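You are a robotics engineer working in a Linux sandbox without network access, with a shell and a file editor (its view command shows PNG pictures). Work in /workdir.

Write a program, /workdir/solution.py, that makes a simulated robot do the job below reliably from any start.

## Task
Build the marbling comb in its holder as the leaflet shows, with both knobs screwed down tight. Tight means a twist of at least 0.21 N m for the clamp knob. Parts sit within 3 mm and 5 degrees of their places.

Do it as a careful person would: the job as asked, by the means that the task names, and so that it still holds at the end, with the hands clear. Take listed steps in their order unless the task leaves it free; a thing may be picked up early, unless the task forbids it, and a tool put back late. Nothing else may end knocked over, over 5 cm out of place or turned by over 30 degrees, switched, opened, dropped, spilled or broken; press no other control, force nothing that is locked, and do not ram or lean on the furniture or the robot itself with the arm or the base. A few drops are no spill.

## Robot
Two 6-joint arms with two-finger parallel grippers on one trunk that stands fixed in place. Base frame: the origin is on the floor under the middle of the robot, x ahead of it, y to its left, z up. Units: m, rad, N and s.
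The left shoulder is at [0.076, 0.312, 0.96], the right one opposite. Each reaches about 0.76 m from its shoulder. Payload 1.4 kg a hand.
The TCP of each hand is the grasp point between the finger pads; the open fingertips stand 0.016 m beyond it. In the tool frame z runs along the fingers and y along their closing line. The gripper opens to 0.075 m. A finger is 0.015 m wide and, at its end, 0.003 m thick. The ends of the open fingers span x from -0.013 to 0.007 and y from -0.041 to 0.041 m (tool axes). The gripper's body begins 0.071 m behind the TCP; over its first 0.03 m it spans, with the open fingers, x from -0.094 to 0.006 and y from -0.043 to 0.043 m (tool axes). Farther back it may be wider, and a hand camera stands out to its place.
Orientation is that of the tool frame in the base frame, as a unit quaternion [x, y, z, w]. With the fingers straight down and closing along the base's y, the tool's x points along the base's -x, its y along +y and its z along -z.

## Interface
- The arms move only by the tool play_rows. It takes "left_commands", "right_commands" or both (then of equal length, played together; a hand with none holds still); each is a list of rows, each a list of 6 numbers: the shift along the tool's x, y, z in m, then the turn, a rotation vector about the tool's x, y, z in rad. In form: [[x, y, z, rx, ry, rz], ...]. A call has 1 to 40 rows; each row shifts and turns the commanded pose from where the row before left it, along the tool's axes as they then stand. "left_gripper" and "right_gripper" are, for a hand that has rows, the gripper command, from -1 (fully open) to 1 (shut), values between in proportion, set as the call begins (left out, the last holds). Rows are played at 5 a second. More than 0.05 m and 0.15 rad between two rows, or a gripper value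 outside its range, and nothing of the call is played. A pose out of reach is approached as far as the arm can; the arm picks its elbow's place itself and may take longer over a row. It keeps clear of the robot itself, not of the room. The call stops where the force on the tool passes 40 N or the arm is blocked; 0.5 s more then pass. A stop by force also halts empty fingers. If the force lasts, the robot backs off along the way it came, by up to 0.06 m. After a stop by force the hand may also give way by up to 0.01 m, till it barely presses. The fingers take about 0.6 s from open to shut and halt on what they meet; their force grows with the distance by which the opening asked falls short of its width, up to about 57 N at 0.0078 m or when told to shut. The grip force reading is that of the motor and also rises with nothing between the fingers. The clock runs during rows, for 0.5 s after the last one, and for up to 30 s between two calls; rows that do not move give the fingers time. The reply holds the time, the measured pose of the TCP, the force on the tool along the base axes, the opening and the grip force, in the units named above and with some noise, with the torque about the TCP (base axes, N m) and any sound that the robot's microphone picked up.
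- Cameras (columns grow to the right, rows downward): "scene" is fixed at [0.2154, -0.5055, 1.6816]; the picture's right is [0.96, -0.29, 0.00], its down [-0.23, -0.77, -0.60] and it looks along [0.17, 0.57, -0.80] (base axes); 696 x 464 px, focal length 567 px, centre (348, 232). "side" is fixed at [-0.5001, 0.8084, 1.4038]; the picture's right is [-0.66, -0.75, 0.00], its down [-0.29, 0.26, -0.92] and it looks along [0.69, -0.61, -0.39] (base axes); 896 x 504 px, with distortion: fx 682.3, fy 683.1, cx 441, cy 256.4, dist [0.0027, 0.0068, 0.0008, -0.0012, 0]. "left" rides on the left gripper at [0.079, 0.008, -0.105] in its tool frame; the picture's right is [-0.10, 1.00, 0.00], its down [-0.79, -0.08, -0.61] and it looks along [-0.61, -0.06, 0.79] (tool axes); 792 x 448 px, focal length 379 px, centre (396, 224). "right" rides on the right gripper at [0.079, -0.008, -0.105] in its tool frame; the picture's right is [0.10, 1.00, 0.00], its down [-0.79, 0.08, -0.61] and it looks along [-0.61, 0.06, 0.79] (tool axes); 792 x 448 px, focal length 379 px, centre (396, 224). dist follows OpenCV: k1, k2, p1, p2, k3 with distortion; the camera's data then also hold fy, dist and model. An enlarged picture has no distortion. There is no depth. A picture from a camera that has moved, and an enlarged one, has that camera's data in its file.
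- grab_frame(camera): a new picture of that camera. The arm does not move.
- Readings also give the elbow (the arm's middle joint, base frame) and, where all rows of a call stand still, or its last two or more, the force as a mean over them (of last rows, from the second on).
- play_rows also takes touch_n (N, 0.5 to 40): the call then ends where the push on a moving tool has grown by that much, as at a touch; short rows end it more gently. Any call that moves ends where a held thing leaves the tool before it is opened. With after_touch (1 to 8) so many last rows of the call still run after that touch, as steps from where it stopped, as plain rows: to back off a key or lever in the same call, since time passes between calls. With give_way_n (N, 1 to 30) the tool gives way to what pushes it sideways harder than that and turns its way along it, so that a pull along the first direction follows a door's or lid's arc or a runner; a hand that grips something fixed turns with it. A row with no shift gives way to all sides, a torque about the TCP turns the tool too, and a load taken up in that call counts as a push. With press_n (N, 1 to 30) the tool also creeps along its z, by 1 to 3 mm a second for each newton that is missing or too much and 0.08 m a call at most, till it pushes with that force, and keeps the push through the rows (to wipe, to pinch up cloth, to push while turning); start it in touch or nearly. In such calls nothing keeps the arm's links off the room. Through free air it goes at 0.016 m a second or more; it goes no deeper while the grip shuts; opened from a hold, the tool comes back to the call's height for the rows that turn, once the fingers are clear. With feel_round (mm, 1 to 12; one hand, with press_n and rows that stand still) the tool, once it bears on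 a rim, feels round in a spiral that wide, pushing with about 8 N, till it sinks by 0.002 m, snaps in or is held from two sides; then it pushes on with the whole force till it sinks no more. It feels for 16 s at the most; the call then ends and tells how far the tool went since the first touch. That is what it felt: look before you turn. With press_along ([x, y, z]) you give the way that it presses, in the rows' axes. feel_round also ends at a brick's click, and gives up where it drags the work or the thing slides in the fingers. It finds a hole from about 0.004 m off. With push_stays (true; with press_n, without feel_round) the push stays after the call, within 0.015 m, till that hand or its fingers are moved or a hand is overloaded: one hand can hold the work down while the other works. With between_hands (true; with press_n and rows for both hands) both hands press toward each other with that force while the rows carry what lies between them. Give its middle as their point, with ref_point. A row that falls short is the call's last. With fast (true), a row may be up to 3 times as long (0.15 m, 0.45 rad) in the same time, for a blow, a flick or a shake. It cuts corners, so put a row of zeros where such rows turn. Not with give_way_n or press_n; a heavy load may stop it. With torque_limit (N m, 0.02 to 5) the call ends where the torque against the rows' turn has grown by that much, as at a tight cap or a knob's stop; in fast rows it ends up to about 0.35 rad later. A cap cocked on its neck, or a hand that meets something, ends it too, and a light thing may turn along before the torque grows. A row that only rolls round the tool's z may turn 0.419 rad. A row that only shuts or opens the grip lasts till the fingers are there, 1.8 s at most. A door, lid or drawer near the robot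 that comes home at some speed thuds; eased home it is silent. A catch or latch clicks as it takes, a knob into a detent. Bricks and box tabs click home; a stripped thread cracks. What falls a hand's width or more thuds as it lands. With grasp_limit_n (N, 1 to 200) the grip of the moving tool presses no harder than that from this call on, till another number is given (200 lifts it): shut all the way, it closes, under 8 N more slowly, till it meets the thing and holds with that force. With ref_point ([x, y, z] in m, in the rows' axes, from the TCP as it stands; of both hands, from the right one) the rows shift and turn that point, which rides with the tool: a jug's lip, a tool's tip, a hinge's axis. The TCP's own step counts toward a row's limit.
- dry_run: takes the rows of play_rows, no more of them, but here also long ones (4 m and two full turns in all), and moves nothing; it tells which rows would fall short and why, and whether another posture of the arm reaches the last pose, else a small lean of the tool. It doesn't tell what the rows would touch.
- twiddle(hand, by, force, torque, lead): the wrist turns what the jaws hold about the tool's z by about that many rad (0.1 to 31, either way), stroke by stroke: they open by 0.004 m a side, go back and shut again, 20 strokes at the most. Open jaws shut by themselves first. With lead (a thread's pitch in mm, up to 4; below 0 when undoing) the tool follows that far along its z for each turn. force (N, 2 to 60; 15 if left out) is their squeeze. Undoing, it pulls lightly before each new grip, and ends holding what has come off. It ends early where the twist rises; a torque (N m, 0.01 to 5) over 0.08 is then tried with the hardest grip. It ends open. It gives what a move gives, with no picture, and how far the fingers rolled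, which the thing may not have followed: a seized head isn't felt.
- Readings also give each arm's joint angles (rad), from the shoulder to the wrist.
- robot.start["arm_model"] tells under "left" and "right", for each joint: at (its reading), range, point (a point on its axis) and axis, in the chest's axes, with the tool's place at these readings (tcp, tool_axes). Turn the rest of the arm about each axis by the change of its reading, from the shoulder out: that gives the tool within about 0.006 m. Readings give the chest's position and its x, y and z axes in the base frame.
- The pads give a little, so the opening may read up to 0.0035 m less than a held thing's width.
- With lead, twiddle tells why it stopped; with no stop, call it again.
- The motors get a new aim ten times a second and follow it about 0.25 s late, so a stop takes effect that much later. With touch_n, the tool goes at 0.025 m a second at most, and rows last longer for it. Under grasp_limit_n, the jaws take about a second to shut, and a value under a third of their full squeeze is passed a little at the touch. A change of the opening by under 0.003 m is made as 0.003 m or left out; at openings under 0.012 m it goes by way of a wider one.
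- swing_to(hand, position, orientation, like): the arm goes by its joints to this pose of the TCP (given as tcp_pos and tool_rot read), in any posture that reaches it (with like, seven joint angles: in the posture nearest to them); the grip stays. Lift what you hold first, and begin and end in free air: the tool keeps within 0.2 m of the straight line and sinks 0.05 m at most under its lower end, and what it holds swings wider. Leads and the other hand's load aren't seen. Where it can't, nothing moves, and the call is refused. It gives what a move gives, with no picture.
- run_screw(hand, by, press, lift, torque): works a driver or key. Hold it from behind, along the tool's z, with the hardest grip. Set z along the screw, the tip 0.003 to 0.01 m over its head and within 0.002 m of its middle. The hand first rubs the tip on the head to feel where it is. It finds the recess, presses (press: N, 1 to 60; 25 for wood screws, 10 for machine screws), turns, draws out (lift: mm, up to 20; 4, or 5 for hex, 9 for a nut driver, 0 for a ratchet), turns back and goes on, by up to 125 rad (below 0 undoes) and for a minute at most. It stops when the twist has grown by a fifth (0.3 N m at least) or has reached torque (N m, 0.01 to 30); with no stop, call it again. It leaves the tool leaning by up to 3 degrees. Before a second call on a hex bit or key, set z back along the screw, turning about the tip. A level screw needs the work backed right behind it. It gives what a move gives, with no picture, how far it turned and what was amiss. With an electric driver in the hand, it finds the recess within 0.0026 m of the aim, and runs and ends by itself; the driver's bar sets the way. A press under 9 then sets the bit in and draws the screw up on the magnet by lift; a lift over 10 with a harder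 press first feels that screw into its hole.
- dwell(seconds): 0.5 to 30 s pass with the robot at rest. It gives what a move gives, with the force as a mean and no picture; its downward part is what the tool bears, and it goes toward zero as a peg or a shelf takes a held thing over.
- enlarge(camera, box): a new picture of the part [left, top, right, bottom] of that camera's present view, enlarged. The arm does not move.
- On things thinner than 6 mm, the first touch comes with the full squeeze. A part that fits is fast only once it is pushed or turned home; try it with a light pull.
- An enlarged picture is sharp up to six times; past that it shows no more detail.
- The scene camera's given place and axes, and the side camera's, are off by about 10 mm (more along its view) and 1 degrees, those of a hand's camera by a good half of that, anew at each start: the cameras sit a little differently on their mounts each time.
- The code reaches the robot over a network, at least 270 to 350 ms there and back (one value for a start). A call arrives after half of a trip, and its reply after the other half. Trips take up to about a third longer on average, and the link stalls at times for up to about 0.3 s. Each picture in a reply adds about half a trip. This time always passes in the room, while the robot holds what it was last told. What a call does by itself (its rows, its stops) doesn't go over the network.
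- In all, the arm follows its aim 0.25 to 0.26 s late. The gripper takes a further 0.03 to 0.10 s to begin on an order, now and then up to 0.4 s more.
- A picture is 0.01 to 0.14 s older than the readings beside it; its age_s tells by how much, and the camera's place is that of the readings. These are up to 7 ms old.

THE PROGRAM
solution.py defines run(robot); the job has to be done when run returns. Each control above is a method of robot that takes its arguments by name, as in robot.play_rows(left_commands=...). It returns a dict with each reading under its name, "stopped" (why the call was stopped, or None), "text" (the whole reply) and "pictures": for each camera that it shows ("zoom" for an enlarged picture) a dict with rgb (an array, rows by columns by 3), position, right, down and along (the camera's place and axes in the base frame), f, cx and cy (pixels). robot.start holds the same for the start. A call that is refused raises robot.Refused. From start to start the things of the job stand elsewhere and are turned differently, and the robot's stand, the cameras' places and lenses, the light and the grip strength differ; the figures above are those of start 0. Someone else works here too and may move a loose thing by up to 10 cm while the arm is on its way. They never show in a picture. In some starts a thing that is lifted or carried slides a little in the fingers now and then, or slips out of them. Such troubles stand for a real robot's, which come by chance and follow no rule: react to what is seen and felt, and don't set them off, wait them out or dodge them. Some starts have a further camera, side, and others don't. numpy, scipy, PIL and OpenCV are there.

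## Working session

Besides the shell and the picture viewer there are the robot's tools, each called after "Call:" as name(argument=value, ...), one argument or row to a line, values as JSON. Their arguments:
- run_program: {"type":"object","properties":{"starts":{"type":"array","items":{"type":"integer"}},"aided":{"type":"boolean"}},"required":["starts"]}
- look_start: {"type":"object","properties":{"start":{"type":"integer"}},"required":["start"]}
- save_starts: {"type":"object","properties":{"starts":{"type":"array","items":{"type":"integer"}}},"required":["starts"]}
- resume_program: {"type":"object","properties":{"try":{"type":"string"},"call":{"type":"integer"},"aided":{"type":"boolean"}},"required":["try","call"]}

Start 0 reads:
clock: 0.0
left_tcp_pos: [0.2449, 0.4808, 1.0164]
left_tool_rot: [-0.002, 1.0, 0.005, 0.0]
left_ft_force: [0.3, 0.2, -0.4]
left_torque: [0.02, -0.02, 0.02]
left_opening: 0.0749
left_grip_force: 0.0
left_joint angles: [-0.663, 0.077, 0.0, 1.6, 1.457, 1.58, -0.66]
left_elbow: [0.092, 0.3251, 1.2231]
right_tcp_pos: [0.275, -0.4427, 1.0159]
right_tool_rot: [-0.002, 1.0, -0.004, 0.0]
right_ft_force: [-0.8, -0.1, 0.4]
right_torque: [0.0, -0.02, 0.0]
right_opening: 0.0749
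right_grip_force: 0.1
right_joint angles: [-0.499, 0.093, 0.0, 1.585, 1.459, 1.578, -0.503]
right_elbow: [0.0991, -0.3212, 1.223]
chest position: [0.0001, -0.0, 0.9599]
chest axes: [[1.0, 0.0004, 0.0], [-0.0004, 1.0, 0.0], [0.0, 0.0, 1.0]]
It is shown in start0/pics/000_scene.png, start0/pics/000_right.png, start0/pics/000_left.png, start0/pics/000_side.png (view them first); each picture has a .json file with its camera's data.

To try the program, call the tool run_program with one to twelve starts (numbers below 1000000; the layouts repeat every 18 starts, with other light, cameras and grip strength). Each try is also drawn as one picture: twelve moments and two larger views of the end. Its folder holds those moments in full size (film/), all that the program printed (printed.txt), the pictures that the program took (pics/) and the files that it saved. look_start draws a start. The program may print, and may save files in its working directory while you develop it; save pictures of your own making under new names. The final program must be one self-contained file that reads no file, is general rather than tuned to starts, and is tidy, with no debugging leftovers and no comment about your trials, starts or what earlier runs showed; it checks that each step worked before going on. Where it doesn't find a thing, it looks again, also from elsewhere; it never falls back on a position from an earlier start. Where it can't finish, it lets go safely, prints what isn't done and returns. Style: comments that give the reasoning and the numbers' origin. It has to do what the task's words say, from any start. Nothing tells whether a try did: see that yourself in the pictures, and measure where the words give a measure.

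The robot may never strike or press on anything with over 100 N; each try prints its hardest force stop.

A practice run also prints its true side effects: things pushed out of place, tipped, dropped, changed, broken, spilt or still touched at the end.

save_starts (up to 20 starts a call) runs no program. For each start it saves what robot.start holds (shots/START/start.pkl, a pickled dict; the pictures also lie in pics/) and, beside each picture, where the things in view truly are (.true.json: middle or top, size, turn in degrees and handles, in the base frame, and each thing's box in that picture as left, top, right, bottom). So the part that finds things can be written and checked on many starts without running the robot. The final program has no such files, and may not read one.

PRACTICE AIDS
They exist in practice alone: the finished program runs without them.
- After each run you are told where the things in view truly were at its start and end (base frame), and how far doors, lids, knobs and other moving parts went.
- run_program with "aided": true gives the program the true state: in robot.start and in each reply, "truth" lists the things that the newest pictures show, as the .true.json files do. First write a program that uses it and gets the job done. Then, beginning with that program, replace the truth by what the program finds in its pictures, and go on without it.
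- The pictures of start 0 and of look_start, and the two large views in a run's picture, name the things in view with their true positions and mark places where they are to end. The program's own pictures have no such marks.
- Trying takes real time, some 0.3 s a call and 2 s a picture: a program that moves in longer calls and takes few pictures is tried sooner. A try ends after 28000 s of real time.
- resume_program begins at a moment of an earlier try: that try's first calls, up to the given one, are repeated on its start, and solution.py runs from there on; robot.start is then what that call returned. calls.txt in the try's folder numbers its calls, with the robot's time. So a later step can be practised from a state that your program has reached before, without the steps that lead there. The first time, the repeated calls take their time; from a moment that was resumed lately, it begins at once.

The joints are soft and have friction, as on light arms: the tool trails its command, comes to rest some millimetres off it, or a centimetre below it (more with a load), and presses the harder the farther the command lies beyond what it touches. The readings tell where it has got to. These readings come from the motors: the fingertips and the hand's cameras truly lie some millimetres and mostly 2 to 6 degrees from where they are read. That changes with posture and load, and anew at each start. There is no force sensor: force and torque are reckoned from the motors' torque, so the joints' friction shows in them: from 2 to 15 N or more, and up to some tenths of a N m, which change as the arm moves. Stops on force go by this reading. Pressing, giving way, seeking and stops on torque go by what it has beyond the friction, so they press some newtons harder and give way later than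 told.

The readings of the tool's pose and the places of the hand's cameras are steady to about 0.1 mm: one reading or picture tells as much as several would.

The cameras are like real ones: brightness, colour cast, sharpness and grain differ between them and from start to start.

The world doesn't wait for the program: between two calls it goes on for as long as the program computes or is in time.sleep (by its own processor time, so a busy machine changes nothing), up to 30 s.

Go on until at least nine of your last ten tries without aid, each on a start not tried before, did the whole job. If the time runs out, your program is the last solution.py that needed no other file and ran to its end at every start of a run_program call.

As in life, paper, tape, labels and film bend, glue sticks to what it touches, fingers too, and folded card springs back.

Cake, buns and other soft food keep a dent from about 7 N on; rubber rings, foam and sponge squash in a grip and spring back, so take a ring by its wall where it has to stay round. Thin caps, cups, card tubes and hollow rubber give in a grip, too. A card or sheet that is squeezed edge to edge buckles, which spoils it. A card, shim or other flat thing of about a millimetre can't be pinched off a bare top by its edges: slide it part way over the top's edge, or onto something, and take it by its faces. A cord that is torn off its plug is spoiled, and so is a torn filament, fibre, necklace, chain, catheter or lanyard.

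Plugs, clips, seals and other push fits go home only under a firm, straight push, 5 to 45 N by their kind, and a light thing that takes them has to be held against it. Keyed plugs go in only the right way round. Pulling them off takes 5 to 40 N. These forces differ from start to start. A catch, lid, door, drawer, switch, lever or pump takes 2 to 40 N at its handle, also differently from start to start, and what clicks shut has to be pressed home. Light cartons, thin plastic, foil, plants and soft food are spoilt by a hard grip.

```bash
cd /workdir; ls -laR . | head -50; cat start0/pics/*.json; nproc; free -g; python3 -c "import cv2, scipy, numpy; print(cv2.__version__, scipy.__version__, numpy.__version__)"
```

```text
.:
total 16
drwxr-xr-x  4 agent agent 4096 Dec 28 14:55 .
drwxr-xr-x 22 root  root  4096 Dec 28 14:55 ..
drwxr-xr-x  2 agent agent 4096 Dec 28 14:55 pics
drwxr-xr-x  3 agent agent 4096 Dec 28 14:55 start0

./pics:
total 8
drwxr-xr-x 2 agent agent 4096 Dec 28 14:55 .
drwxr-xr-x 4 agent agent 4096 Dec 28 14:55 ..

./start0:
total 12
drwxr-xr-x 3 agent agent 4096 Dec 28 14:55 .
drwxr-xr-x 4 agent agent 4096 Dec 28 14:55 ..
drwxr-xr-x 2 agent agent 4096 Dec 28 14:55 pics

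./start0/pics:
total 2032
drwxr-xr-x 2 agent agent   4096 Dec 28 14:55 .
drwxr-xr-x 3 agent agent   4096 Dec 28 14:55 ..
-rw-r--r-- 1 agent agent    196 Jan  1  1970 000_left.json
-rw-r--r-- 1 agent agent 479187 Jan  1  1970 000_left.png
-rw-r--r-- 1 agent agent    198 Jan  1  1970 000_right.json
-rw-r--r-- 1 agent agent 511405 Jan  1  1970 000_right.png
-rw-r--r-- 1 agent agent    199 Jan  1  1970 000_scene.json
-rw-r--r-- 1 agent agent 418095 Jan  1  1970 000_scene.png
-rw-r--r-- 1 agent agent    278 Jan  1  1970 000_side.json
-rw-r--r-- 1 agent agent 641812 Jan  1  1970 000_side.png
{"position": [0.1657, 0.4873, 1.1208], "right": [0.0951, 0.9954, 0.0129], "down": [0.7875, -0.083, 0.6107], "along": [0.609, -0.048, -0.7918], "f": 379.3, "cx": 396.0, "cy": 224.0, "age_s": 0.021}{"position": [0.1962, -0.4496, 1.1211], "right": [-0.0997, 0.995, -0.0062], "down": [0.7865, 0.0826, 0.612], "along": [0.6094, 0.0562, -0.7908], "f": 379.3, "cx": 396.0, "cy": 224.0, "age_s": 0.029}{"position": [0.2154, -0.5055, 1.6816], "right": [0.9567, -0.2912, 0.0], "down": [-0.2332, -0.7662, -0.5988], "along": [0.1744, 0.5728, -0.8009], "f": 567.2, "cx": 348.0, "cy": 232.0, "age_s": 0.021}{"position": [-0.5001, 0.8084, 1.4038], "right": [-0.6616, -0.7498, 0.0], "down": [-0.2929, 0.2584, -0.9206], "along": [0.6903, -0.6091, -0.3906], "f": 682.3, "cx": 441.0, "cy": 256.4, "fy": 683.1, "dist": [0.0027, 0.0068, 0.0008, -0.0012, 0], "model": "radial", "age_s": 0.028}2
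               total        used        free      shared  buff/cache   available
Mem:               3           0           3           0           0           3
Swap:              0           0           0
4.12.0 1.16.1 2.3.5
```

View /workdir/start0/pics/000_scene.png

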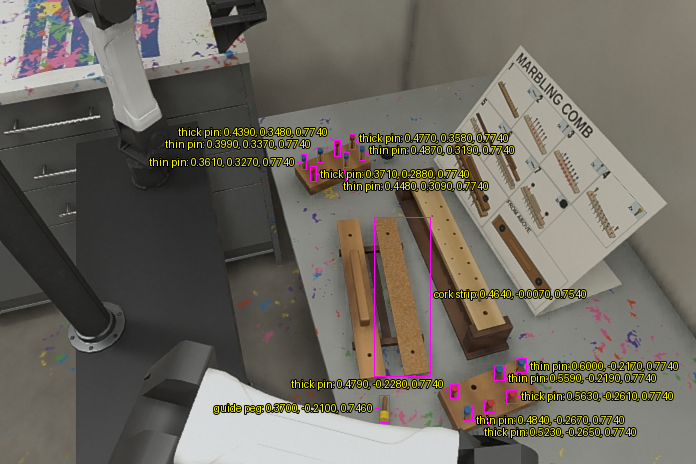

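View /workdir/start0/pics/000_right.png

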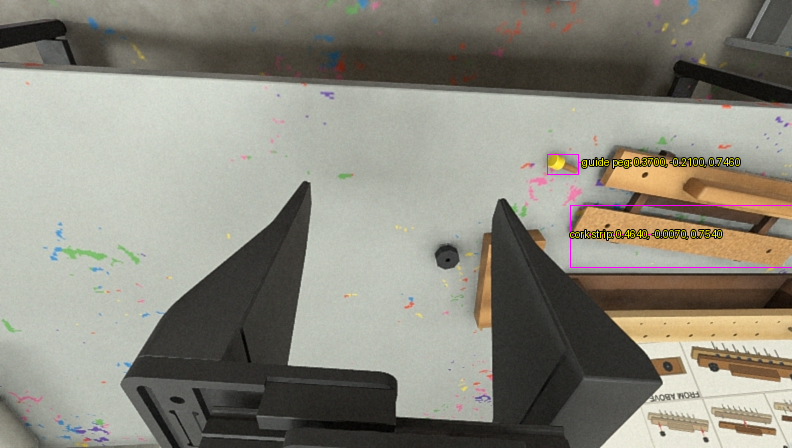

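View /workdir/start0/pics/000_left.png

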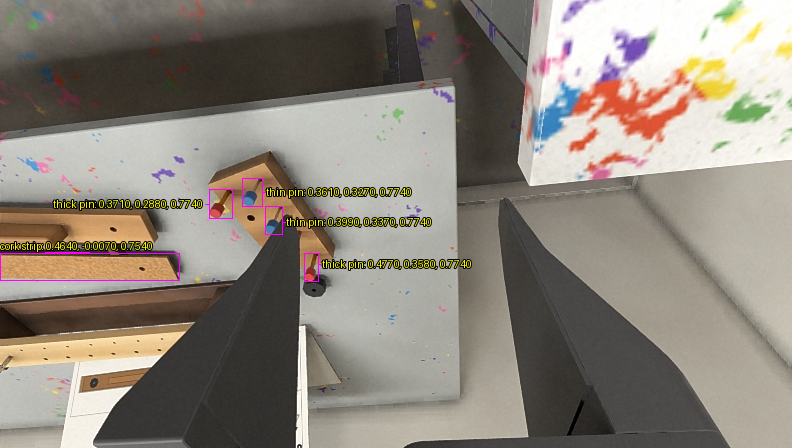

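View /workdir/start0/pics/000_side.png

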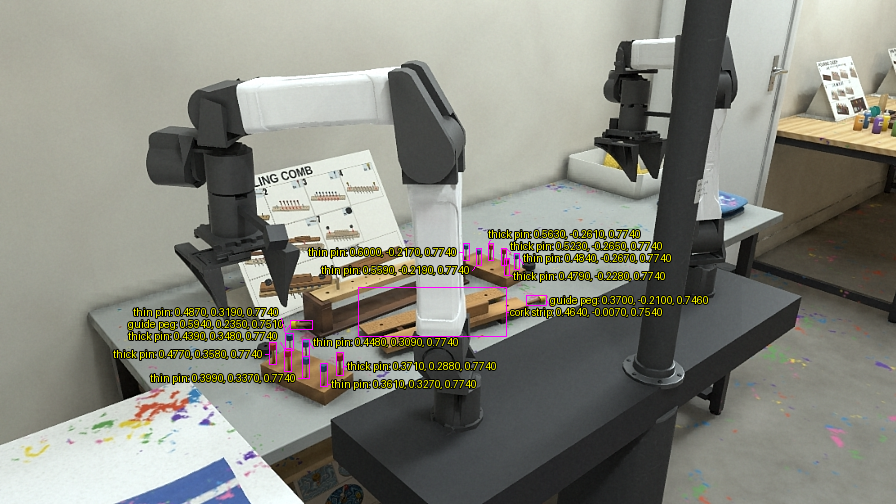

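Call:
save_starts(
  starts=[0,1,2,3,4,5,6,7,8,9,10,11,12,13,14,15,16,17],
)

```text
shots/0: start.pkl, pics/000_scene.true.json, pics/000_right.true.json, pics/000_left.true.json, pics/000_side.true.json
shots/1: start.pkl, pics/000_scene.true.json, pics/000_right.true.json, pics/000_left.true.json, pics/000_side.true.json
shots/2: start.pkl, pics/000_scene.true.json, pics/000_right.true.json, pics/000_left.true.json, pics/000_side.true.json
shots/3: start.pkl, pics/000_scene.true.json, pics/000_right.true.json, pics/000_left.true.json, pics/000_side.true.json
shots/4: start.pkl, pics/000_scene.true.json, pics/000_right.true.json, pics/000_left.true.json, pics/000_side.true.json
shots/5: start.pkl, pics/000_scene.true.json, pics/000_right.true.json, pics/000_left.true.json, pics/000_side.true.json
shots/6: start.pkl, pics/000_scene.true.json, pics/000_right.true.json, pics/000_left.true.json, pics/000_side.true.json
shots/7: start.pkl, pics/000_scene.true.json, pics/000_right.true.json, pics/000_left.true.json, pics/000_side.true.json
shots/8: start.pkl, pics/000_scene.true.json, pics/000_right.true.json, pics/000_left.true.json, pics/000_side.true.json
shots/9: start.pkl, pics/000_scene.true.json, pics/000_right.true.json, pics/000_left.true.json, pics/000_side.true.json
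shots/10: start.pkl, pics/000_scene.true.json, pics/000_right.true.json, pics/000_left.true.json, pics/000_side.true.json
shots/11: start.pkl, pics/000_scene.true.json, pics/000_right.true.json, pics/000_left.true.json, pics/000_side.true.json
shots/12: start.pkl, pics/000_scene.true.json, pics/000_right.true.json, pics/000_left.true.json, pics/000_side.true.json
shots/13: start.pkl, pics/000_scene.true.json, pics/000_right.true.json, pics/000_left.true.json, pics/000_side.true.json
shots/14: start.pkl, pics/000_scene.true.json, pics/000_right.true.json, pics/000_left.true.json, pics/000_side.true.json
shots/15: start.pkl, pics/000_scene.true.json, pics/000_right.true.json, pics/000_left.true.json, pics/000_side.true.json
shots/16: start.pkl, pics/000_scene.true.json, pics/000_right.true.json, pics/000_left.true.json, pics/000_side.true.json
shots/17: start.pkl, pics/000_scene.true.json, pics/000_right.true.json, pics/000_left.true.json, pics/000_side.true.json
```

```bash
cd /workdir; ls -R shots/0 shots/1; cat shots/0/pics/000_scene.true.json; echo; cat shots/0/pics/000_side.true.json; python3 -c "
import pickle
d=pickle.load(open('shots/0/start.pkl','rb'))
for k,v in d.items():
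    if k=='pictures':
        for c,p in v.items(): print(c,{a:(b.shape if a=='rgb' else b) for a,b in p.items()})
    else: print(k,':',v)
"
```

```text
shots/0:
pics
start.pkl

shots/0/pics:
000_left.json
000_left.png
000_left.true.json
000_right.json
000_right.png
000_right.true.json
000_scene.json
000_scene.png
000_scene.true.json
000_side.json
000_side.png
000_side.true.json

shots/1:
pics
start.pkl

shots/1/pics:
000_left.json
000_left.png
000_left.true.json
000_right.json
000_right.png
000_right.true.json
000_scene.json
000_scene.png
000_scene.true.json
000_side.json
000_side.png
000_side.true.json
{"time_s": 0.0, "things": [{"name": "thin pin", "centre": [0.361, 0.327, 0.774], "size": [0.012, 0.012, 0.061], "yaw": 105.0, "tilt": 2, "foot_top_z": [0.744, 0.805], "box": [301, 154, 306, 169]}, {"name": "thick pin", "centre": [0.371, 0.288, 0.774], "size": [0.012, 0.012, 0.061], "yaw": 105.0, "tilt": 2, "foot_top_z": [0.744, 0.805], "box": [310, 166, 316, 181]}, {"name": "thin pin", "centre": [0.399, 0.337, 0.774], "size": [0.012, 0.012, 0.061], "yaw": 105.0, "tilt": 2, "foot_top_z": [0.744, 0.805], "box": [317, 147, 323, 162]}, {"name": "guide peg", "centre": [0.594, 0.235, 0.751], "size": [0.016, 0.016, 0.043], "yaw": 132.0, "tilt": 99, "foot_top_z": [0.738, 0.763]}, {"name": "thick pin", "centre": [0.439, 0.348, 0.774], "size": [0.012, 0.012, 0.061], "yaw": 105.0, "tilt": 2, "foot_top_z": [0.744, 0.805], "box": [334, 140, 340, 156]}, {"name": "thin pin", "centre": [0.448, 0.309, 0.774], "size": [0.012, 0.012, 0.061], "yaw": 105.0, "tilt": 2, "foot_top_z": [0.744, 0.805], "box": [343, 152, 349, 167]}, {"name": "thick pin", "centre": [0.477, 0.358, 0.774], "size": [0.012, 0.012, 0.061], "yaw": 105.0, "tilt": 2, "foot_top_z": [0.744, 0.805], "box": [349, 134, 355, 149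]}, {"name": "thin pin", "centre": [0.487, 0.319, 0.774], "size": [0.012, 0.012, 0.061], "yaw": 105.0, "tilt": 2, "foot_top_z": [0.744, 0.805], "box": [359, 145, 365, 160]}, {"name": "thick pin", "centre": [0.479, -0.228, 0.774], "size": [0.012, 0.012, 0.061], "yaw": 96.0, "tilt": 2, "foot_top_z": [0.744, 0.805], "box": [450, 384, 458, 398]}, {"name": "thin pin", "centre": [0.484, -0.267, 0.774], "size": [0.012, 0.012, 0.061], "yaw": 96.0, "tilt": 2, "foot_top_z": [0.744, 0.805], "box": [463, 405, 472, 420]}, {"name": "guide peg", "centre": [0.37, -0.21, 0.746], "size": [0.016, 0.016, 0.043], "yaw": -20.0, "tilt": 82, "foot_top_z": [0.734, 0.759], "box": [379, 395, 389, 422]}, {"name": "thick pin", "centre": [0.523, -0.265, 0.774], "size": [0.012, 0.012, 0.061], "yaw": 96.0, "tilt": 2, "foot_top_z": [0.744, 0.805], "box": [484, 399, 495, 412]}, {"name": "thin pin", "centre": [0.559, -0.219, 0.774], "size": [0.012, 0.012, 0.061], "yaw": 96.0, "tilt": 2, "foot_top_z": [0.744, 0.805], "box": [494, 365, 504, 380]}, {"name": "thick pin", "centre": [0.563, -0.261, 0.774], "size": [0.012, 0.012, 0.061], "yaw": 96.0, "tilt": 2, "foot_top_z": [0.744, 0.805], "box": [506, 390, 517, 403]}, {"name": "thin pin", "centre": [0.6, -0.217, 0.774], "size": [0.012, 0.012, 0.061], "yaw": 96.0, "tilt": 2, "foot_top_z": [0.744, 0.805], "box": [515, 358, 526, 372]}, {"name": "cork strip", "centre": [0.464, -0.007, 0.754], "size": [0.336, 0.044, 0.004], "yaw": -98.0, "tilt": 0, "foot_top_z": [0.752, 0.756], "box": [374, 217, 430, 376]}]}
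{"time_s": 0.0, "things": [{"name": "thin pin", "centre": [0.361, 0.327, 0.774], "size": [0.012, 0.012, 0.061], "yaw": 105.0, "tilt": 2, "foot_top_z": [0.744, 0.805], "box": [320, 363, 327, 386]}, {"name": "thick pin", "centre": [0.371, 0.288, 0.774], "size": [0.012, 0.012, 0.061], "yaw": 105.0, "tilt": 2, "foot_top_z": [0.744, 0.805], "box": [336, 352, 343, 375]}, {"name": "thin pin", "centre": [0.399, 0.337, 0.774], "size": [0.012, 0.012, 0.061], "yaw": 105.0, "tilt": 2, "foot_top_z": [0.744, 0.805], "box": [302, 356, 309, 378]}, {"name": "guide peg", "centre": [0.594, 0.235, 0.751], "size": [0.016, 0.016, 0.043], "yaw": 132.0, "tilt": 99, "foot_top_z": [0.738, 0.763], "box": [290, 320, 312, 329]}, {"name": "thick pin", "centre": [0.439, 0.348, 0.774], "size": [0.012, 0.012, 0.061], "yaw": 105.0, "tilt": 2, "foot_top_z": [0.744, 0.805], "box": [284, 348, 291, 371]}, {"name": "thin pin", "centre": [0.448, 0.309, 0.774], "size": [0.012, 0.012, 0.061], "yaw": 105.0, "tilt": 2, "foot_top_z": [0.744, 0.805], "box": [302, 339, 309, 356]}, {"name": "thick pin", "centre": [0.477, 0.358, 0.774], "size": [0.012, 0.012, 0.061], "yaw": 105.0, "tilt": 2, "foot_top_z": [0.744, 0.805], "box": [269, 342, 276, 364]}, {"name": "thin pin", "centre": [0.487, 0.319, 0.774], "size": [0.012, 0.012, 0.061], "yaw": 105.0, "tilt": 2, "foot_top_z": [0.744, 0.805], "box": [285, 333, 293, 350]}, {"name": "thick pin", "centre": [0.479, -0.228, 0.774], "size": [0.012, 0.012, 0.061], "yaw": 96.0, "tilt": 2, "foot_top_z": [0.744, 0.805], "box": [504, 258, 509, 275]}, {"name": "thin pin", "centre": [0.484, -0.267, 0.774], "size": [0.012, 0.012, 0.061], "yaw": 96.0, "tilt": 2, "foot_top_z": [0.744, 0.805], "box": [514, 253, 519, 269]}, {"name": "guide peg", "centre": [0.37, -0.21, 0.746], "size": [0.016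, 0.016, 0.043], "yaw": -20.0, "tilt": 82, "foot_top_z": [0.734, 0.759], "box": [526, 295, 546, 305]}, {"name": "thick pin", "centre": [0.523, -0.265, 0.774], "size": [0.012, 0.012, 0.061], "yaw": 96.0, "tilt": 2, "foot_top_z": [0.744, 0.805], "box": [501, 248, 506, 265]}, {"name": "thin pin", "centre": [0.559, -0.219, 0.774], "size": [0.012, 0.012, 0.061], "yaw": 96.0, "tilt": 2, "foot_top_z": [0.744, 0.805], "box": [476, 248, 481, 265]}, {"name": "thick pin", "centre": [0.563, -0.261, 0.774], "size": [0.012, 0.012, 0.061], "yaw": 96.0, "tilt": 2, "foot_top_z": [0.744, 0.805], "box": [488, 243, 493, 260]}, {"name": "thin pin", "centre": [0.6, -0.217, 0.774], "size": [0.012, 0.012, 0.061], "yaw": 96.0, "tilt": 2, "foot_top_z": [0.744, 0.805], "box": [463, 243, 469, 260]}, {"name": "cork strip", "centre": [0.464, -0.007, 0.754], "size": [0.336, 0.044, 0.004], "yaw": -98.0, "tilt": 0, "foot_top_z": [0.752, 0.756], "box": [358, 287, 506, 336]}]}stopped : None
text : clock: 0.0
left_tcp_pos: [0.2449, 0.4808, 1.0164]
left_tool_rot: [-0.002, 1.0, 0.005, 0.0]
left_ft_force: [0.3, 0.2, -0.4]
left_torque: [0.02, -0.02, 0.02]
left_opening: 0.0749
left_grip_force: 0.0
left_joint angles: [-0.663, 0.077, 0.0, 1.6, 1.457, 1.58, -0.66]
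left_elbow: [0.092, 0.3251, 1.2231]
right_tcp_pos: [0.275, -0.4427, 1.0159]
right_tool_rot: [-0.002, 1.0, -0.004, 0.0]
right_ft_force: [-0.8, -0.1, 0.4]
right_torque: [0.0, -0.02, 0.0]
right_opening: 0.0749
right_grip_force: 0.1
right_joint angles: [-0.499, 0.093, 0.0, 1.585, 1.459, 1.578, -0.503]
right_elbow: [0.0991, -0.3212, 1.223]
chest position: [0.0001, -0.0, 0.9599]
chest axes: [[1.0, 0.0004, 0.0], [-0.0004, 1.0, 0.0], [0.0, 0.0, 1.0]]
clock : 0.0
left_tcp_pos : [0.2449, 0.4808, 1.0164]
left_tool_rot : [-0.002, 1.0, 0.005, 0.0]
left_ft_force : [0.3, 0.2, -0.4]
left_torque : [0.02, -0.02, 0.02]
left_opening : 0.0749
left_grip_force : 0.0
left_joint angles : [-0.663, 0.077, 0.0, 1.6, 1.457, 1.58, -0.66]
left_elbow : [0.092, 0.3251, 1.2231]
right_tcp_pos : [0.275, -0.4427, 1.0159]
right_tool_rot : [-0.002, 1.0, -0.004, 0.0]
right_ft_force : [-0.8, -0.1, 0.4]
right_torque : [0.0, -0.02, 0.0]
right_opening : 0.0749
right_grip_force : 0.1
right_joint angles : [-0.499, 0.093, 0.0, 1.585, 1.459, 1.578, -0.503]
right_elbow : [0.0991, -0.3212, 1.223]
chest position : [0.0001, -0.0, 0.9599]
chest axes : [[1.0, 0.0004, 0.0], [-0.0004, 1.0, 0.0], [0.0, 0.0, 1.0]]
scene {'position': array([ 0.2154, -0.5055,  1.6816]), 'right': array([ 0.9567, -0.2912,  0.    ]), 'down': array([-0.2332, -0.7662, -0.5988]), 'along': array([ 0.1744,  0.5728, -0.8009]), 'f': 567.2, 'cx': 348.0, 'cy': 232.0, 'age_s': 0.021, 'rgb': (464, 696, 3)}
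right {'position': array([ 0.1962, -0.4496,  1.1211]), 'right': array([-0.0997,  0.995 , -0.0062]), 'down': array([0.7865, 0.0826, 0.612 ]), 'along': array([ 0.6094,  0.0562, -0.7908]), 'f': 379.3, 'cx': 396.0, 'cy': 224.0, 'age_s': 0.029, 'rgb': (448, 792, 3)}
left {'position': array([0.1657, 0.4873, 1.1208]), 'right': array([0.0951, 0.9954, 0.0129]), 'down': array([ 0.7875, -0.083 ,  0.6107]), 'along': array([ 0.609 , -0.048 , -0.7918]), 'f': 379.3, 'cx': 396.0, 'cy': 224.0, 'age_s': 0.021, 'rgb': (448, 792, 3)}
side {'position': array([-0.5001,  0.8084,  1.4038]), 'right': array([-0.6616, -0.7498,  0.    ]), 'down': array([-0.2929,  0.2584, -0.9206]), 'along': array([ 0.6903, -0.6091, -0.3906]), 'f': 682.3, 'cx': 441.0, 'cy': 256.4, 'fy': 683.1, 'dist': array([ 0.0027,  0.0068,  0.0008, -0.0012,  0.    ]), 'model': 'radial', 'age_s': 0.028, 'rgb': (504, 896, 3)}
arm_model : {'left': {'at': [-0.66357, 0.07749, 0.0, 1.60029, 1.45735, 1.57952, -0.66061], 'range': [[-2.58309, 3.01942], [-1.53589, 2.05949], [0.0, 0.0], [0.03491, 3.05433], [-1.53589, 1.53589], [0.03491, 3.10669], [-2.05949, 2.05949]], 'point': [[0.06, 0.3, -0.0409], [0.0758, 0.3123, 0.0], [0.0758, 0.3123, 0.0], [0.0919, 0.3249, 0.2632], [0.2888, 0.4789, 0.2967], [0.3203, 0.5035, 0.2229], [0.2891, 0.4796, 0.1874]], 'axis': [[0.0, 0.0, -1.0], [-0.616, 0.7878, 0.0], [0.0, 0.0, 0.0], [-0.616, 0.7878, 0.0], [-0.616, 0.7878, 0.0], [0.7877, 0.616, 0.0064], [0.0003, -0.0107, 0.9999]], 'slides': [False, False, False, False, False, False, False], 'tcp': [0.2451, 0.4808, 0.0564], 'tool_axes': [[-1.0, -0.0031, 0.0003], [-0.0031, 0.9999, 0.0107], [-0.0003, 0.0107, -0.9999]]}, 'right': {'at': [-0.49951, 0.0925, 0.0, 1.58546, 1.45892, 1.57778, -0.50231], 'range': [[-2.58309, 3.01942], [-1.53589, 2.05949], [0.0, 0.0], [0.03491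, 3.05433], [-1.53589, 1.53589], [0.03491, 3.10669], [-2.05949, 2.05949]], 'point': [[0.06, -0.3, -0.0409], [0.0776, -0.3096, 0.0], [0.0776, -0.3096, 0.0], [0.099, -0.3212, 0.2629], [0.3185, -0.441, 0.2963], [0.3534, -0.4601, 0.2225], [0.3188, -0.4415, 0.187]], 'axis': [[0.0, 0.0, 1.0], [0.479, 0.8778, 0.0], [0.0, 0.0, 0.0], [0.479, 0.8778, 0.0], [0.479, 0.8778, 0.0], [-0.8778, 0.479, -0.0046], [0.0007, -0.0083, -1.0]], 'slides': [False, False, False, False, False, False, False], 'tcp': [0.2749, -0.4427, 0.056], 'tool_axes': [[-1.0, -0.0027, -0.0007], [-0.0027, 1.0, -0.0083], [0.0007, -0.0083, -1.0]]}}
```

```bash
cd /workdir; mkdir -p v; python3 -c "
from PIL import Image
import numpy as np
ims=[Image.open(f'shots/{i}/pics/000_scene.png').convert('RGB') for i in range(18)]
print([i.size for i in ims])
for k in range(3):
    W=Image.new('RGB',(696*3,464*2))
    for j in range(6):
        W.paste(ims[k*6+j].resize((696,464)),((j%3)*696,(j//3)*464))
    W.save(f'v/m{k}.png')
"
for i in $(seq 0 17); do ls shots/$i/pics | grep -c side; done | tr '\n' ' '
```

```text
[(696, 464), (696, 464), (696, 464), (696, 464), (696, 464), (696, 464), (696, 464), (696, 464), (696, 464), (696, 464), (696, 464), (696, 464), (696, 464), (696, 464), (696, 464), (696, 464), (696, 464), (696, 464)]
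3 3 3 3 3 3 3 3 3 3 3 3 3 3 3 3 3 3 
```

View /workdir/v/m0.png

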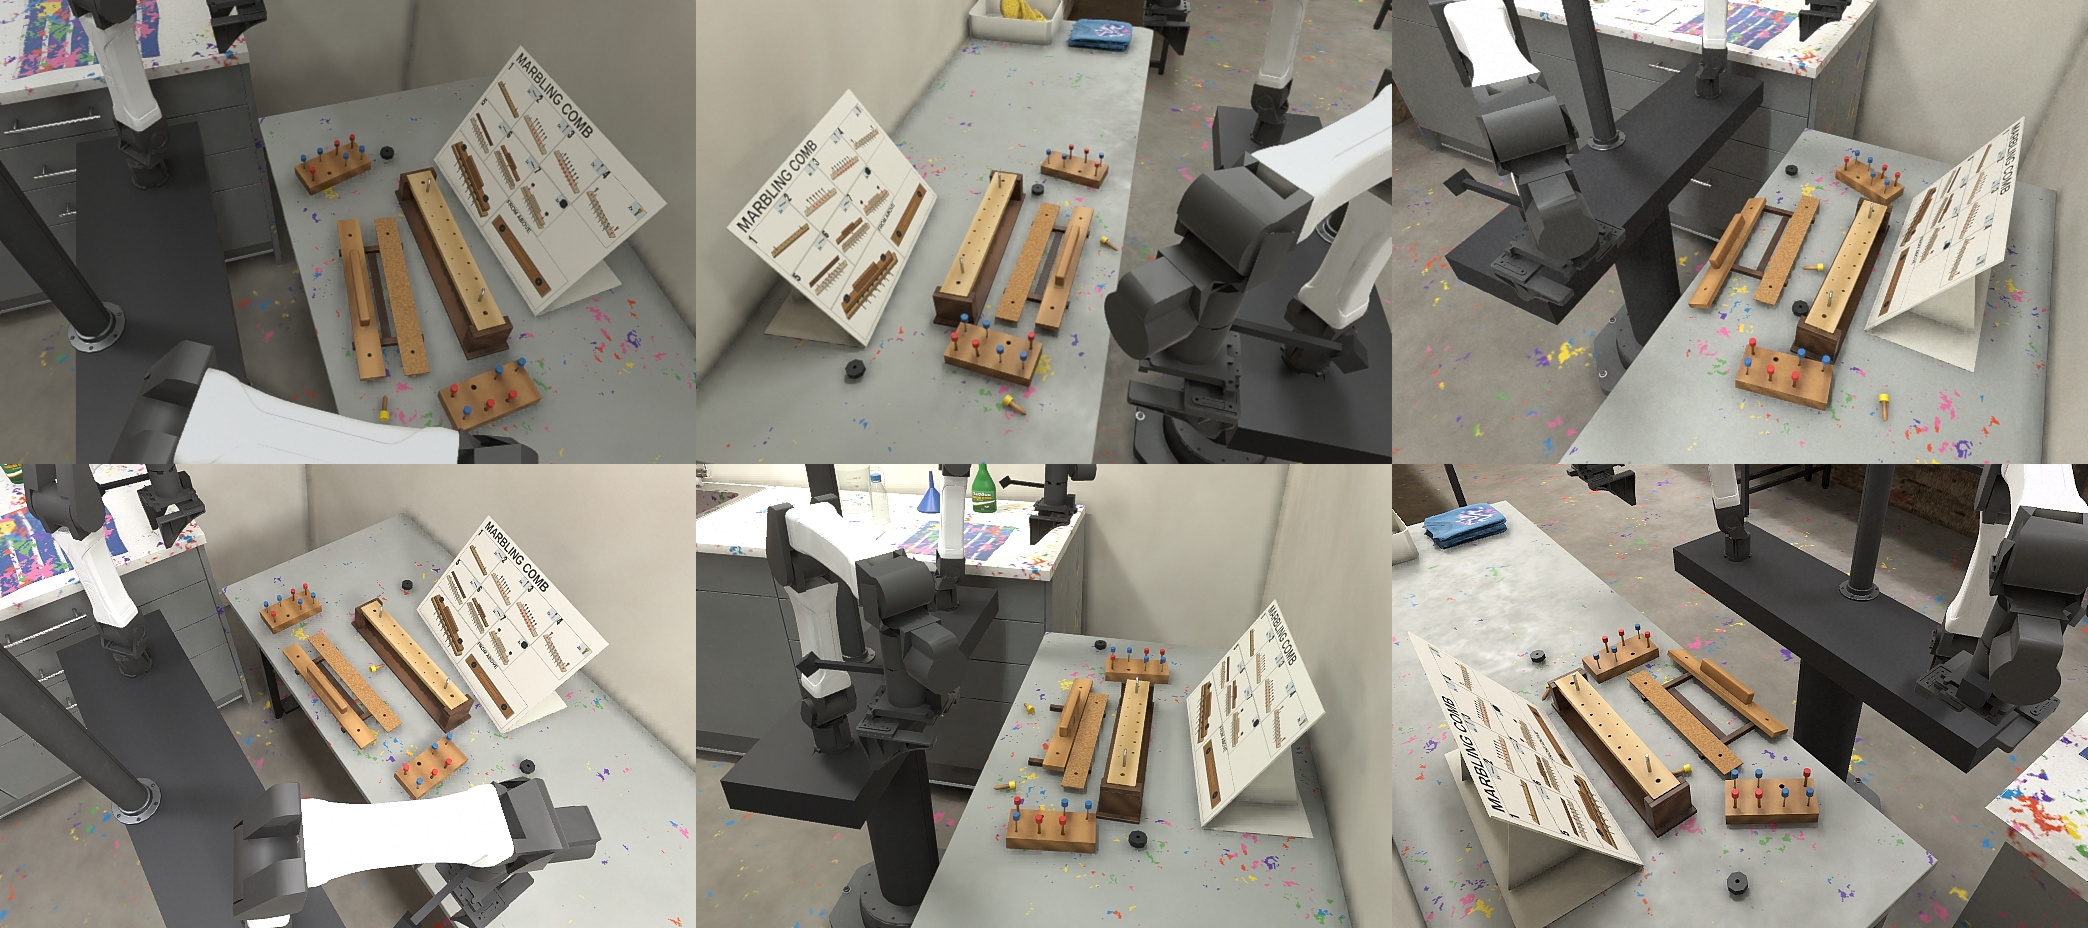

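View /workdir/v/m1.png

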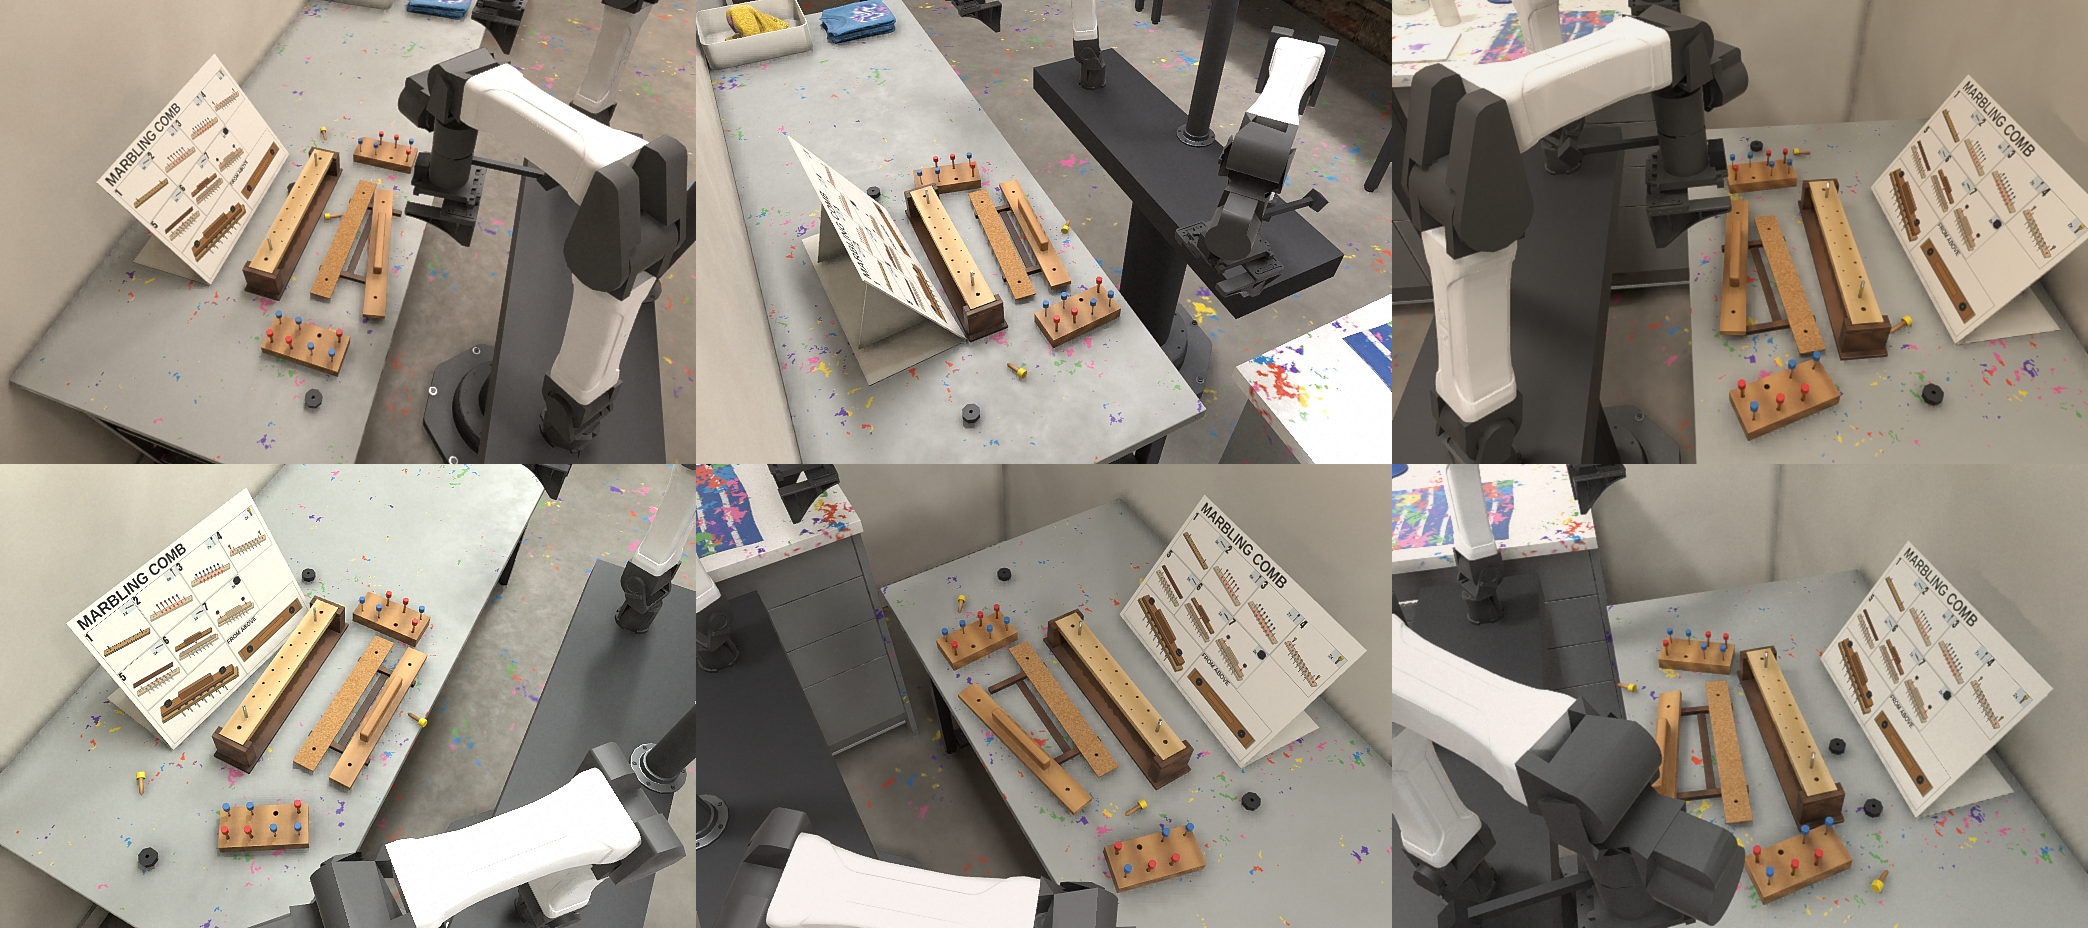

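View /workdir/v/m2.png

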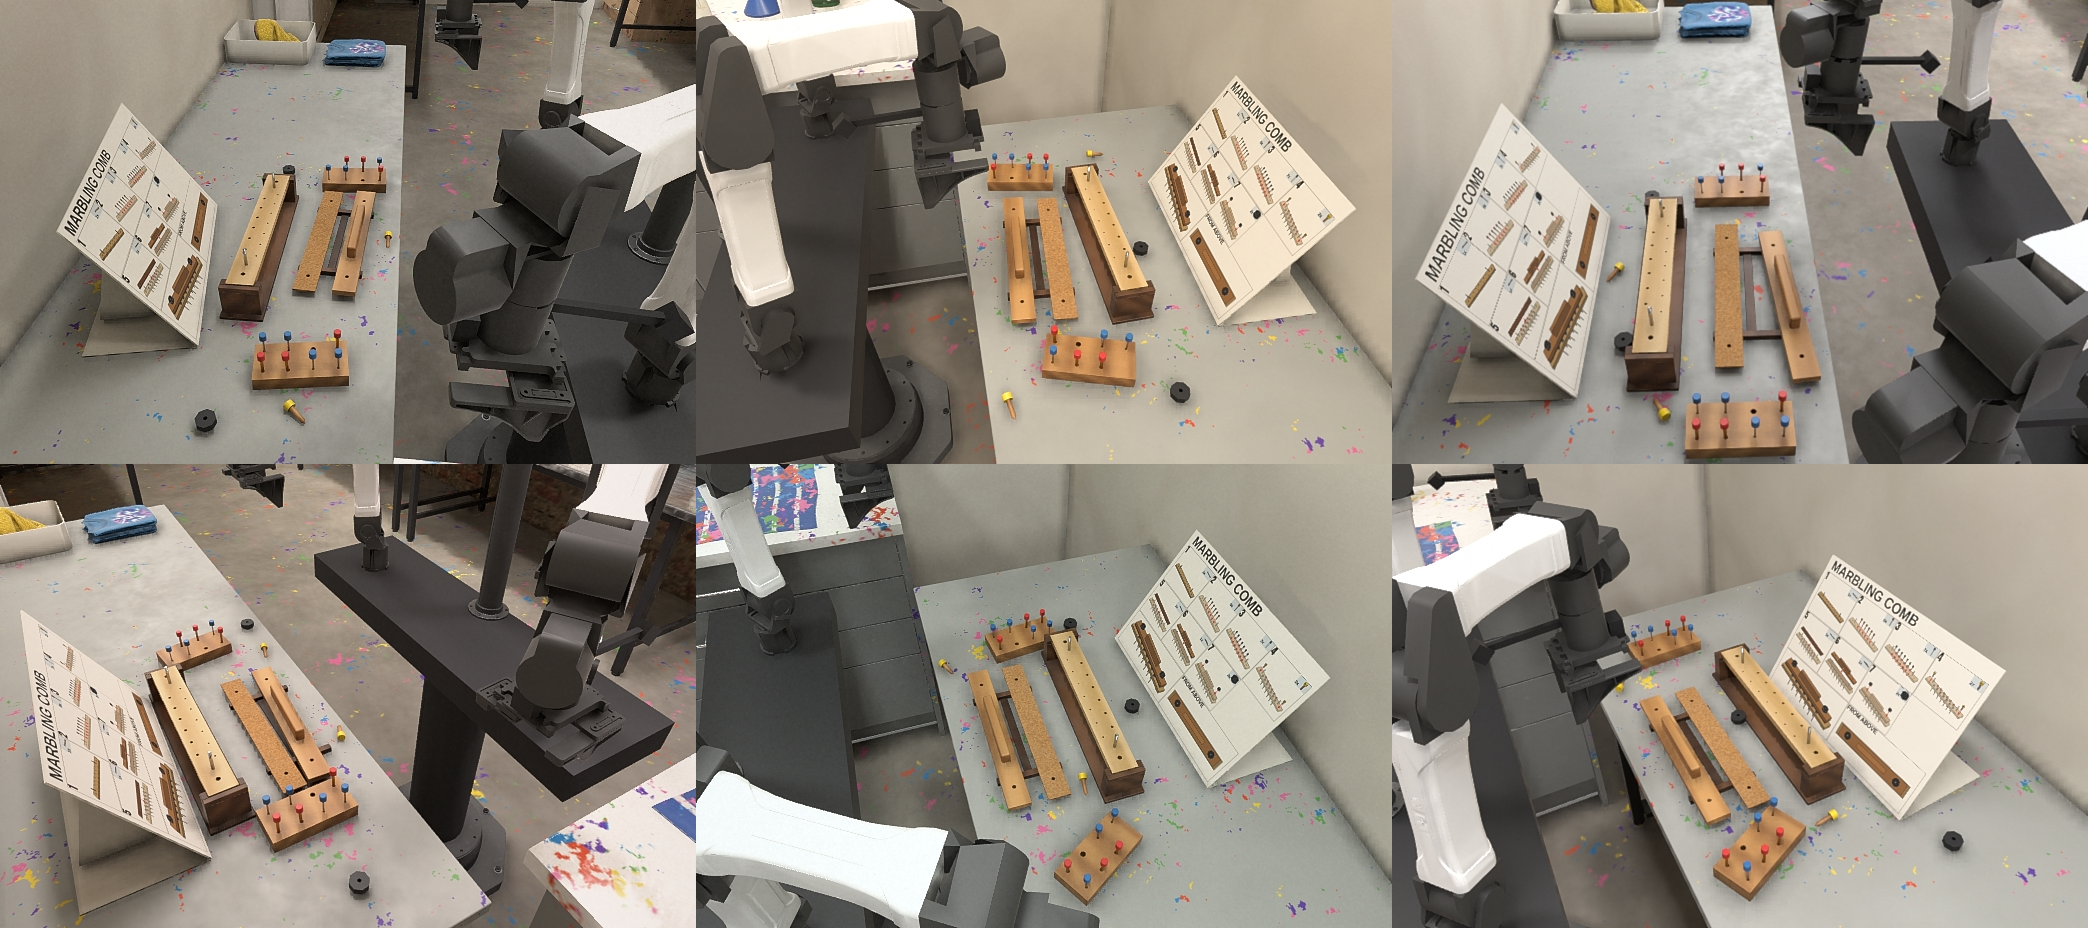

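```bash
cd /workdir; cat > solution.py <<'EOF'
def run(robot):
    print(robot.start.get("truth"))
    for box in ([60,20,320,290],[60,110,170,220],[120,70,230,180],[170,20,280,130],[90,170,200,280],[150,120,260,230],[200,90,310,200],[140,190,250,290],[210,130,350,310],[290,120,440,330]):
        r = robot.enlarge(camera="scene", box=box)
        print(r["text"], {k:(v.shape if k=='rgb' else v) for k,v in r["pictures"]["zoom"].items()})
EOF
```

```text
(no output)
```

Call:
run_program(
  starts=[9],
  aided=true,
)

```text
start 9: the program ran to its end; ended at 5 s after 10 calls; force stops 0; side effects: none; picture: runs/002_start9/film.png
truly, at the start (base frame, m): thin pin middle [0.441, 0.342, 0.774], turned 120.0 degrees; thick pin middle [0.461, 0.308, 0.774], turned 120.0 degrees; thin pin middle [0.475, 0.362, 0.774], turned 120.0 degrees; guide peg middle [0.748, 0.389, 0.746], turned 40.0 degrees; thick pin middle [0.511, 0.384, 0.774], turned 120.0 degrees; thin pin middle [0.53, 0.348, 0.774], turned 120.0 degrees; thick pin middle [0.544, 0.403, 0.774], turned 120.0 degrees; thin pin middle [0.565, 0.368, 0.774], turned 120.0 degrees; thick pin middle [0.448, -0.148, 0.774], turned 88.0 degrees; thin pin middle [0.448, -0.187, 0.774], turned 88.0 degrees; guide peg middle [0.359, 0.03, 0.746], turned -106.0 degrees; thick pin middle [0.487, -0.19, 0.774], turned 88.0 degrees; thin pin middle [0.529, -0.149, 0.774], turned 88.0 degrees; thick pin middle [0.527, -0.191, 0.774], turned 88.0 degrees; thin pin middle [0.57, -0.152, 0.774], turned 88.0 degrees; cork strip middle [0.499, 0.057, 0.754], turned -91.0 degrees
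truly, at the end (base frame, m): thin pin middle [0.441, 0.342, 0.774], turned 120.0 degrees; thick pin middle [0.461, 0.308, 0.774], turned 120.0 degrees; thin pin middle [0.475, 0.362, 0.774], turned 120.0 degrees; guide peg middle [0.748, 0.389, 0.746], turned 40.0 degrees; thick pin middle [0.511, 0.384, 0.774], turned 120.0 degrees; thin pin middle [0.53, 0.348, 0.774], turned 120.0 degrees; thick pin middle [0.544, 0.403, 0.774], turned 120.0 degrees; thin pin middle [0.565, 0.368, 0.774], turned 120.0 degrees; thick pin middle [0.448, -0.148, 0.774], turned 88.0 degrees; thin pin middle [0.448, -0.187, 0.774], turned 88.0 degrees; guide peg middle [0.359, 0.03, 0.746], turned -106.0 degrees; thick pin middle [0.487, -0.19, 0.774], turned 88.0 degrees; thin pin middle [0.529, -0.149, 0.774], turned 88.0 degrees; thick pin middle [0.527, -0.191, 0.774], turned 88.0 degrees; thin pin middle [0.57, -0.152, 0.774], turned 88.0 degrees; cork strip middle [0.499, 0.057, 0.754], turned -91.0 degrees
2437.0, 'cx': 1330.8, 'cy': 514.6, 'age_s': 0.134, 'rgb': (464, 696, 3)}
4.22 times; it has an f, cx and cy of its own {'position': array([0.2156, 0.5802, 1.7137]), 'right': array([-0.8807, -0.4737,  0.    ]), 'down': array([-0.3977,  0.7393, -0.5434]), 'along': array([ 0.2574, -0.4786, -0.8395]), 'f': 2437.0, 'cx': 1077.7, 'cy': 683.3, 'age_s': 0.127, 'rgb': (464, 696, 3)}
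4.22 times; it has an f, cx and cy of its own {'position': array([0.2156, 0.5802, 1.7137]), 'right': array([-0.8807, -0.4737,  0.    ]), 'down': array([-0.3977,  0.7393, -0.5434]), 'along': array([ 0.2574, -0.4786, -0.8395]), 'f': 2437.0, 'cx': 866.8, 'cy': 894.3, 'age_s': 0.121, 'rgb': (464, 696, 3)}
4.22 times; it has an f, cx and cy of its own {'position': array([0.2156, 0.5802, 1.7137]), 'right': array([-0.8807, -0.4737,  0.    ]), 'down': array([-0.3977,  0.7393, -0.5434]), 'along': array([ 0.2574, -0.4786, -0.8395]), 'f': 2437.0, 'cx': 1204.3, 'cy': 261.5, 'age_s': 0.128, 'rgb': (464, 696, 3)}
4.22 times; it has an f, cx and cy of its own {'position': array([0.2156, 0.5802, 1.7137]), 'right': array([-0.8807, -0.4737,  0.    ]), 'down': array([-0.3977,  0.7393, -0.5434]), 'along': array([ 0.2574, -0.4786, -0.8395]), 'f': 2437.0, 'cx': 951.2, 'cy': 472.4, 'age_s': 0.112, 'rgb': (464, 696, 3)}
4.22 times; it has an f, cx and cy of its own {'position': array([0.2156, 0.5802, 1.7137]), 'right': array([-0.8807, -0.4737,  0.    ]), 'down': array([-0.3977,  0.7393, -0.5434]), 'along': array([ 0.2574, -0.4786, -0.8395]), 'f': 2437.0, 'cx': 740.3, 'cy': 599.0, 'age_s': 0.109, 'rgb': (464, 696, 3)}
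4.64 times; it has an f, cx and cy of its own {'position': array([0.2156, 0.5802, 1.7137]), 'right': array([-0.8807, -0.4737,  0.    ]), 'down': array([-0.3977,  0.7393, -0.5434]), 'along': array([ 0.2574, -0.4786, -0.8395]), 'f': 2680.7, 'cx': 1057.9, 'cy': 194.9, 'age_s': 0.126, 'rgb': (464, 696, 3)}
2.58 times; it has an f, cx and cy of its own {'position': array([0.2156, 0.5802, 1.7137]), 'right': array([-0.8807, -0.4737,  0.    ]), 'down': array([-0.3977,  0.7393, -0.5434]), 'along': array([ 0.2574, -0.4786, -0.8395]), 'f': 1489.3, 'cx': 523.3, 'cy': 262.9, 'age_s': 0.109, 'rgb': (464, 696, 3)}
2.21 times; it has an f, cx and cy of its own {'position': array([0.2156, 0.5802, 1.7137]), 'right': array([-0.8807, -0.4737,  0.    ]), 'down': array([-0.3977,  0.7393, -0.5434]), 'along': array([ 0.2574, -0.4786, -0.8395]), 'f': 1276.5, 'cx': 310.4, 'cy': 247.5, 'age_s': 0.113, 'rgb': (464, 696, 3)}
```

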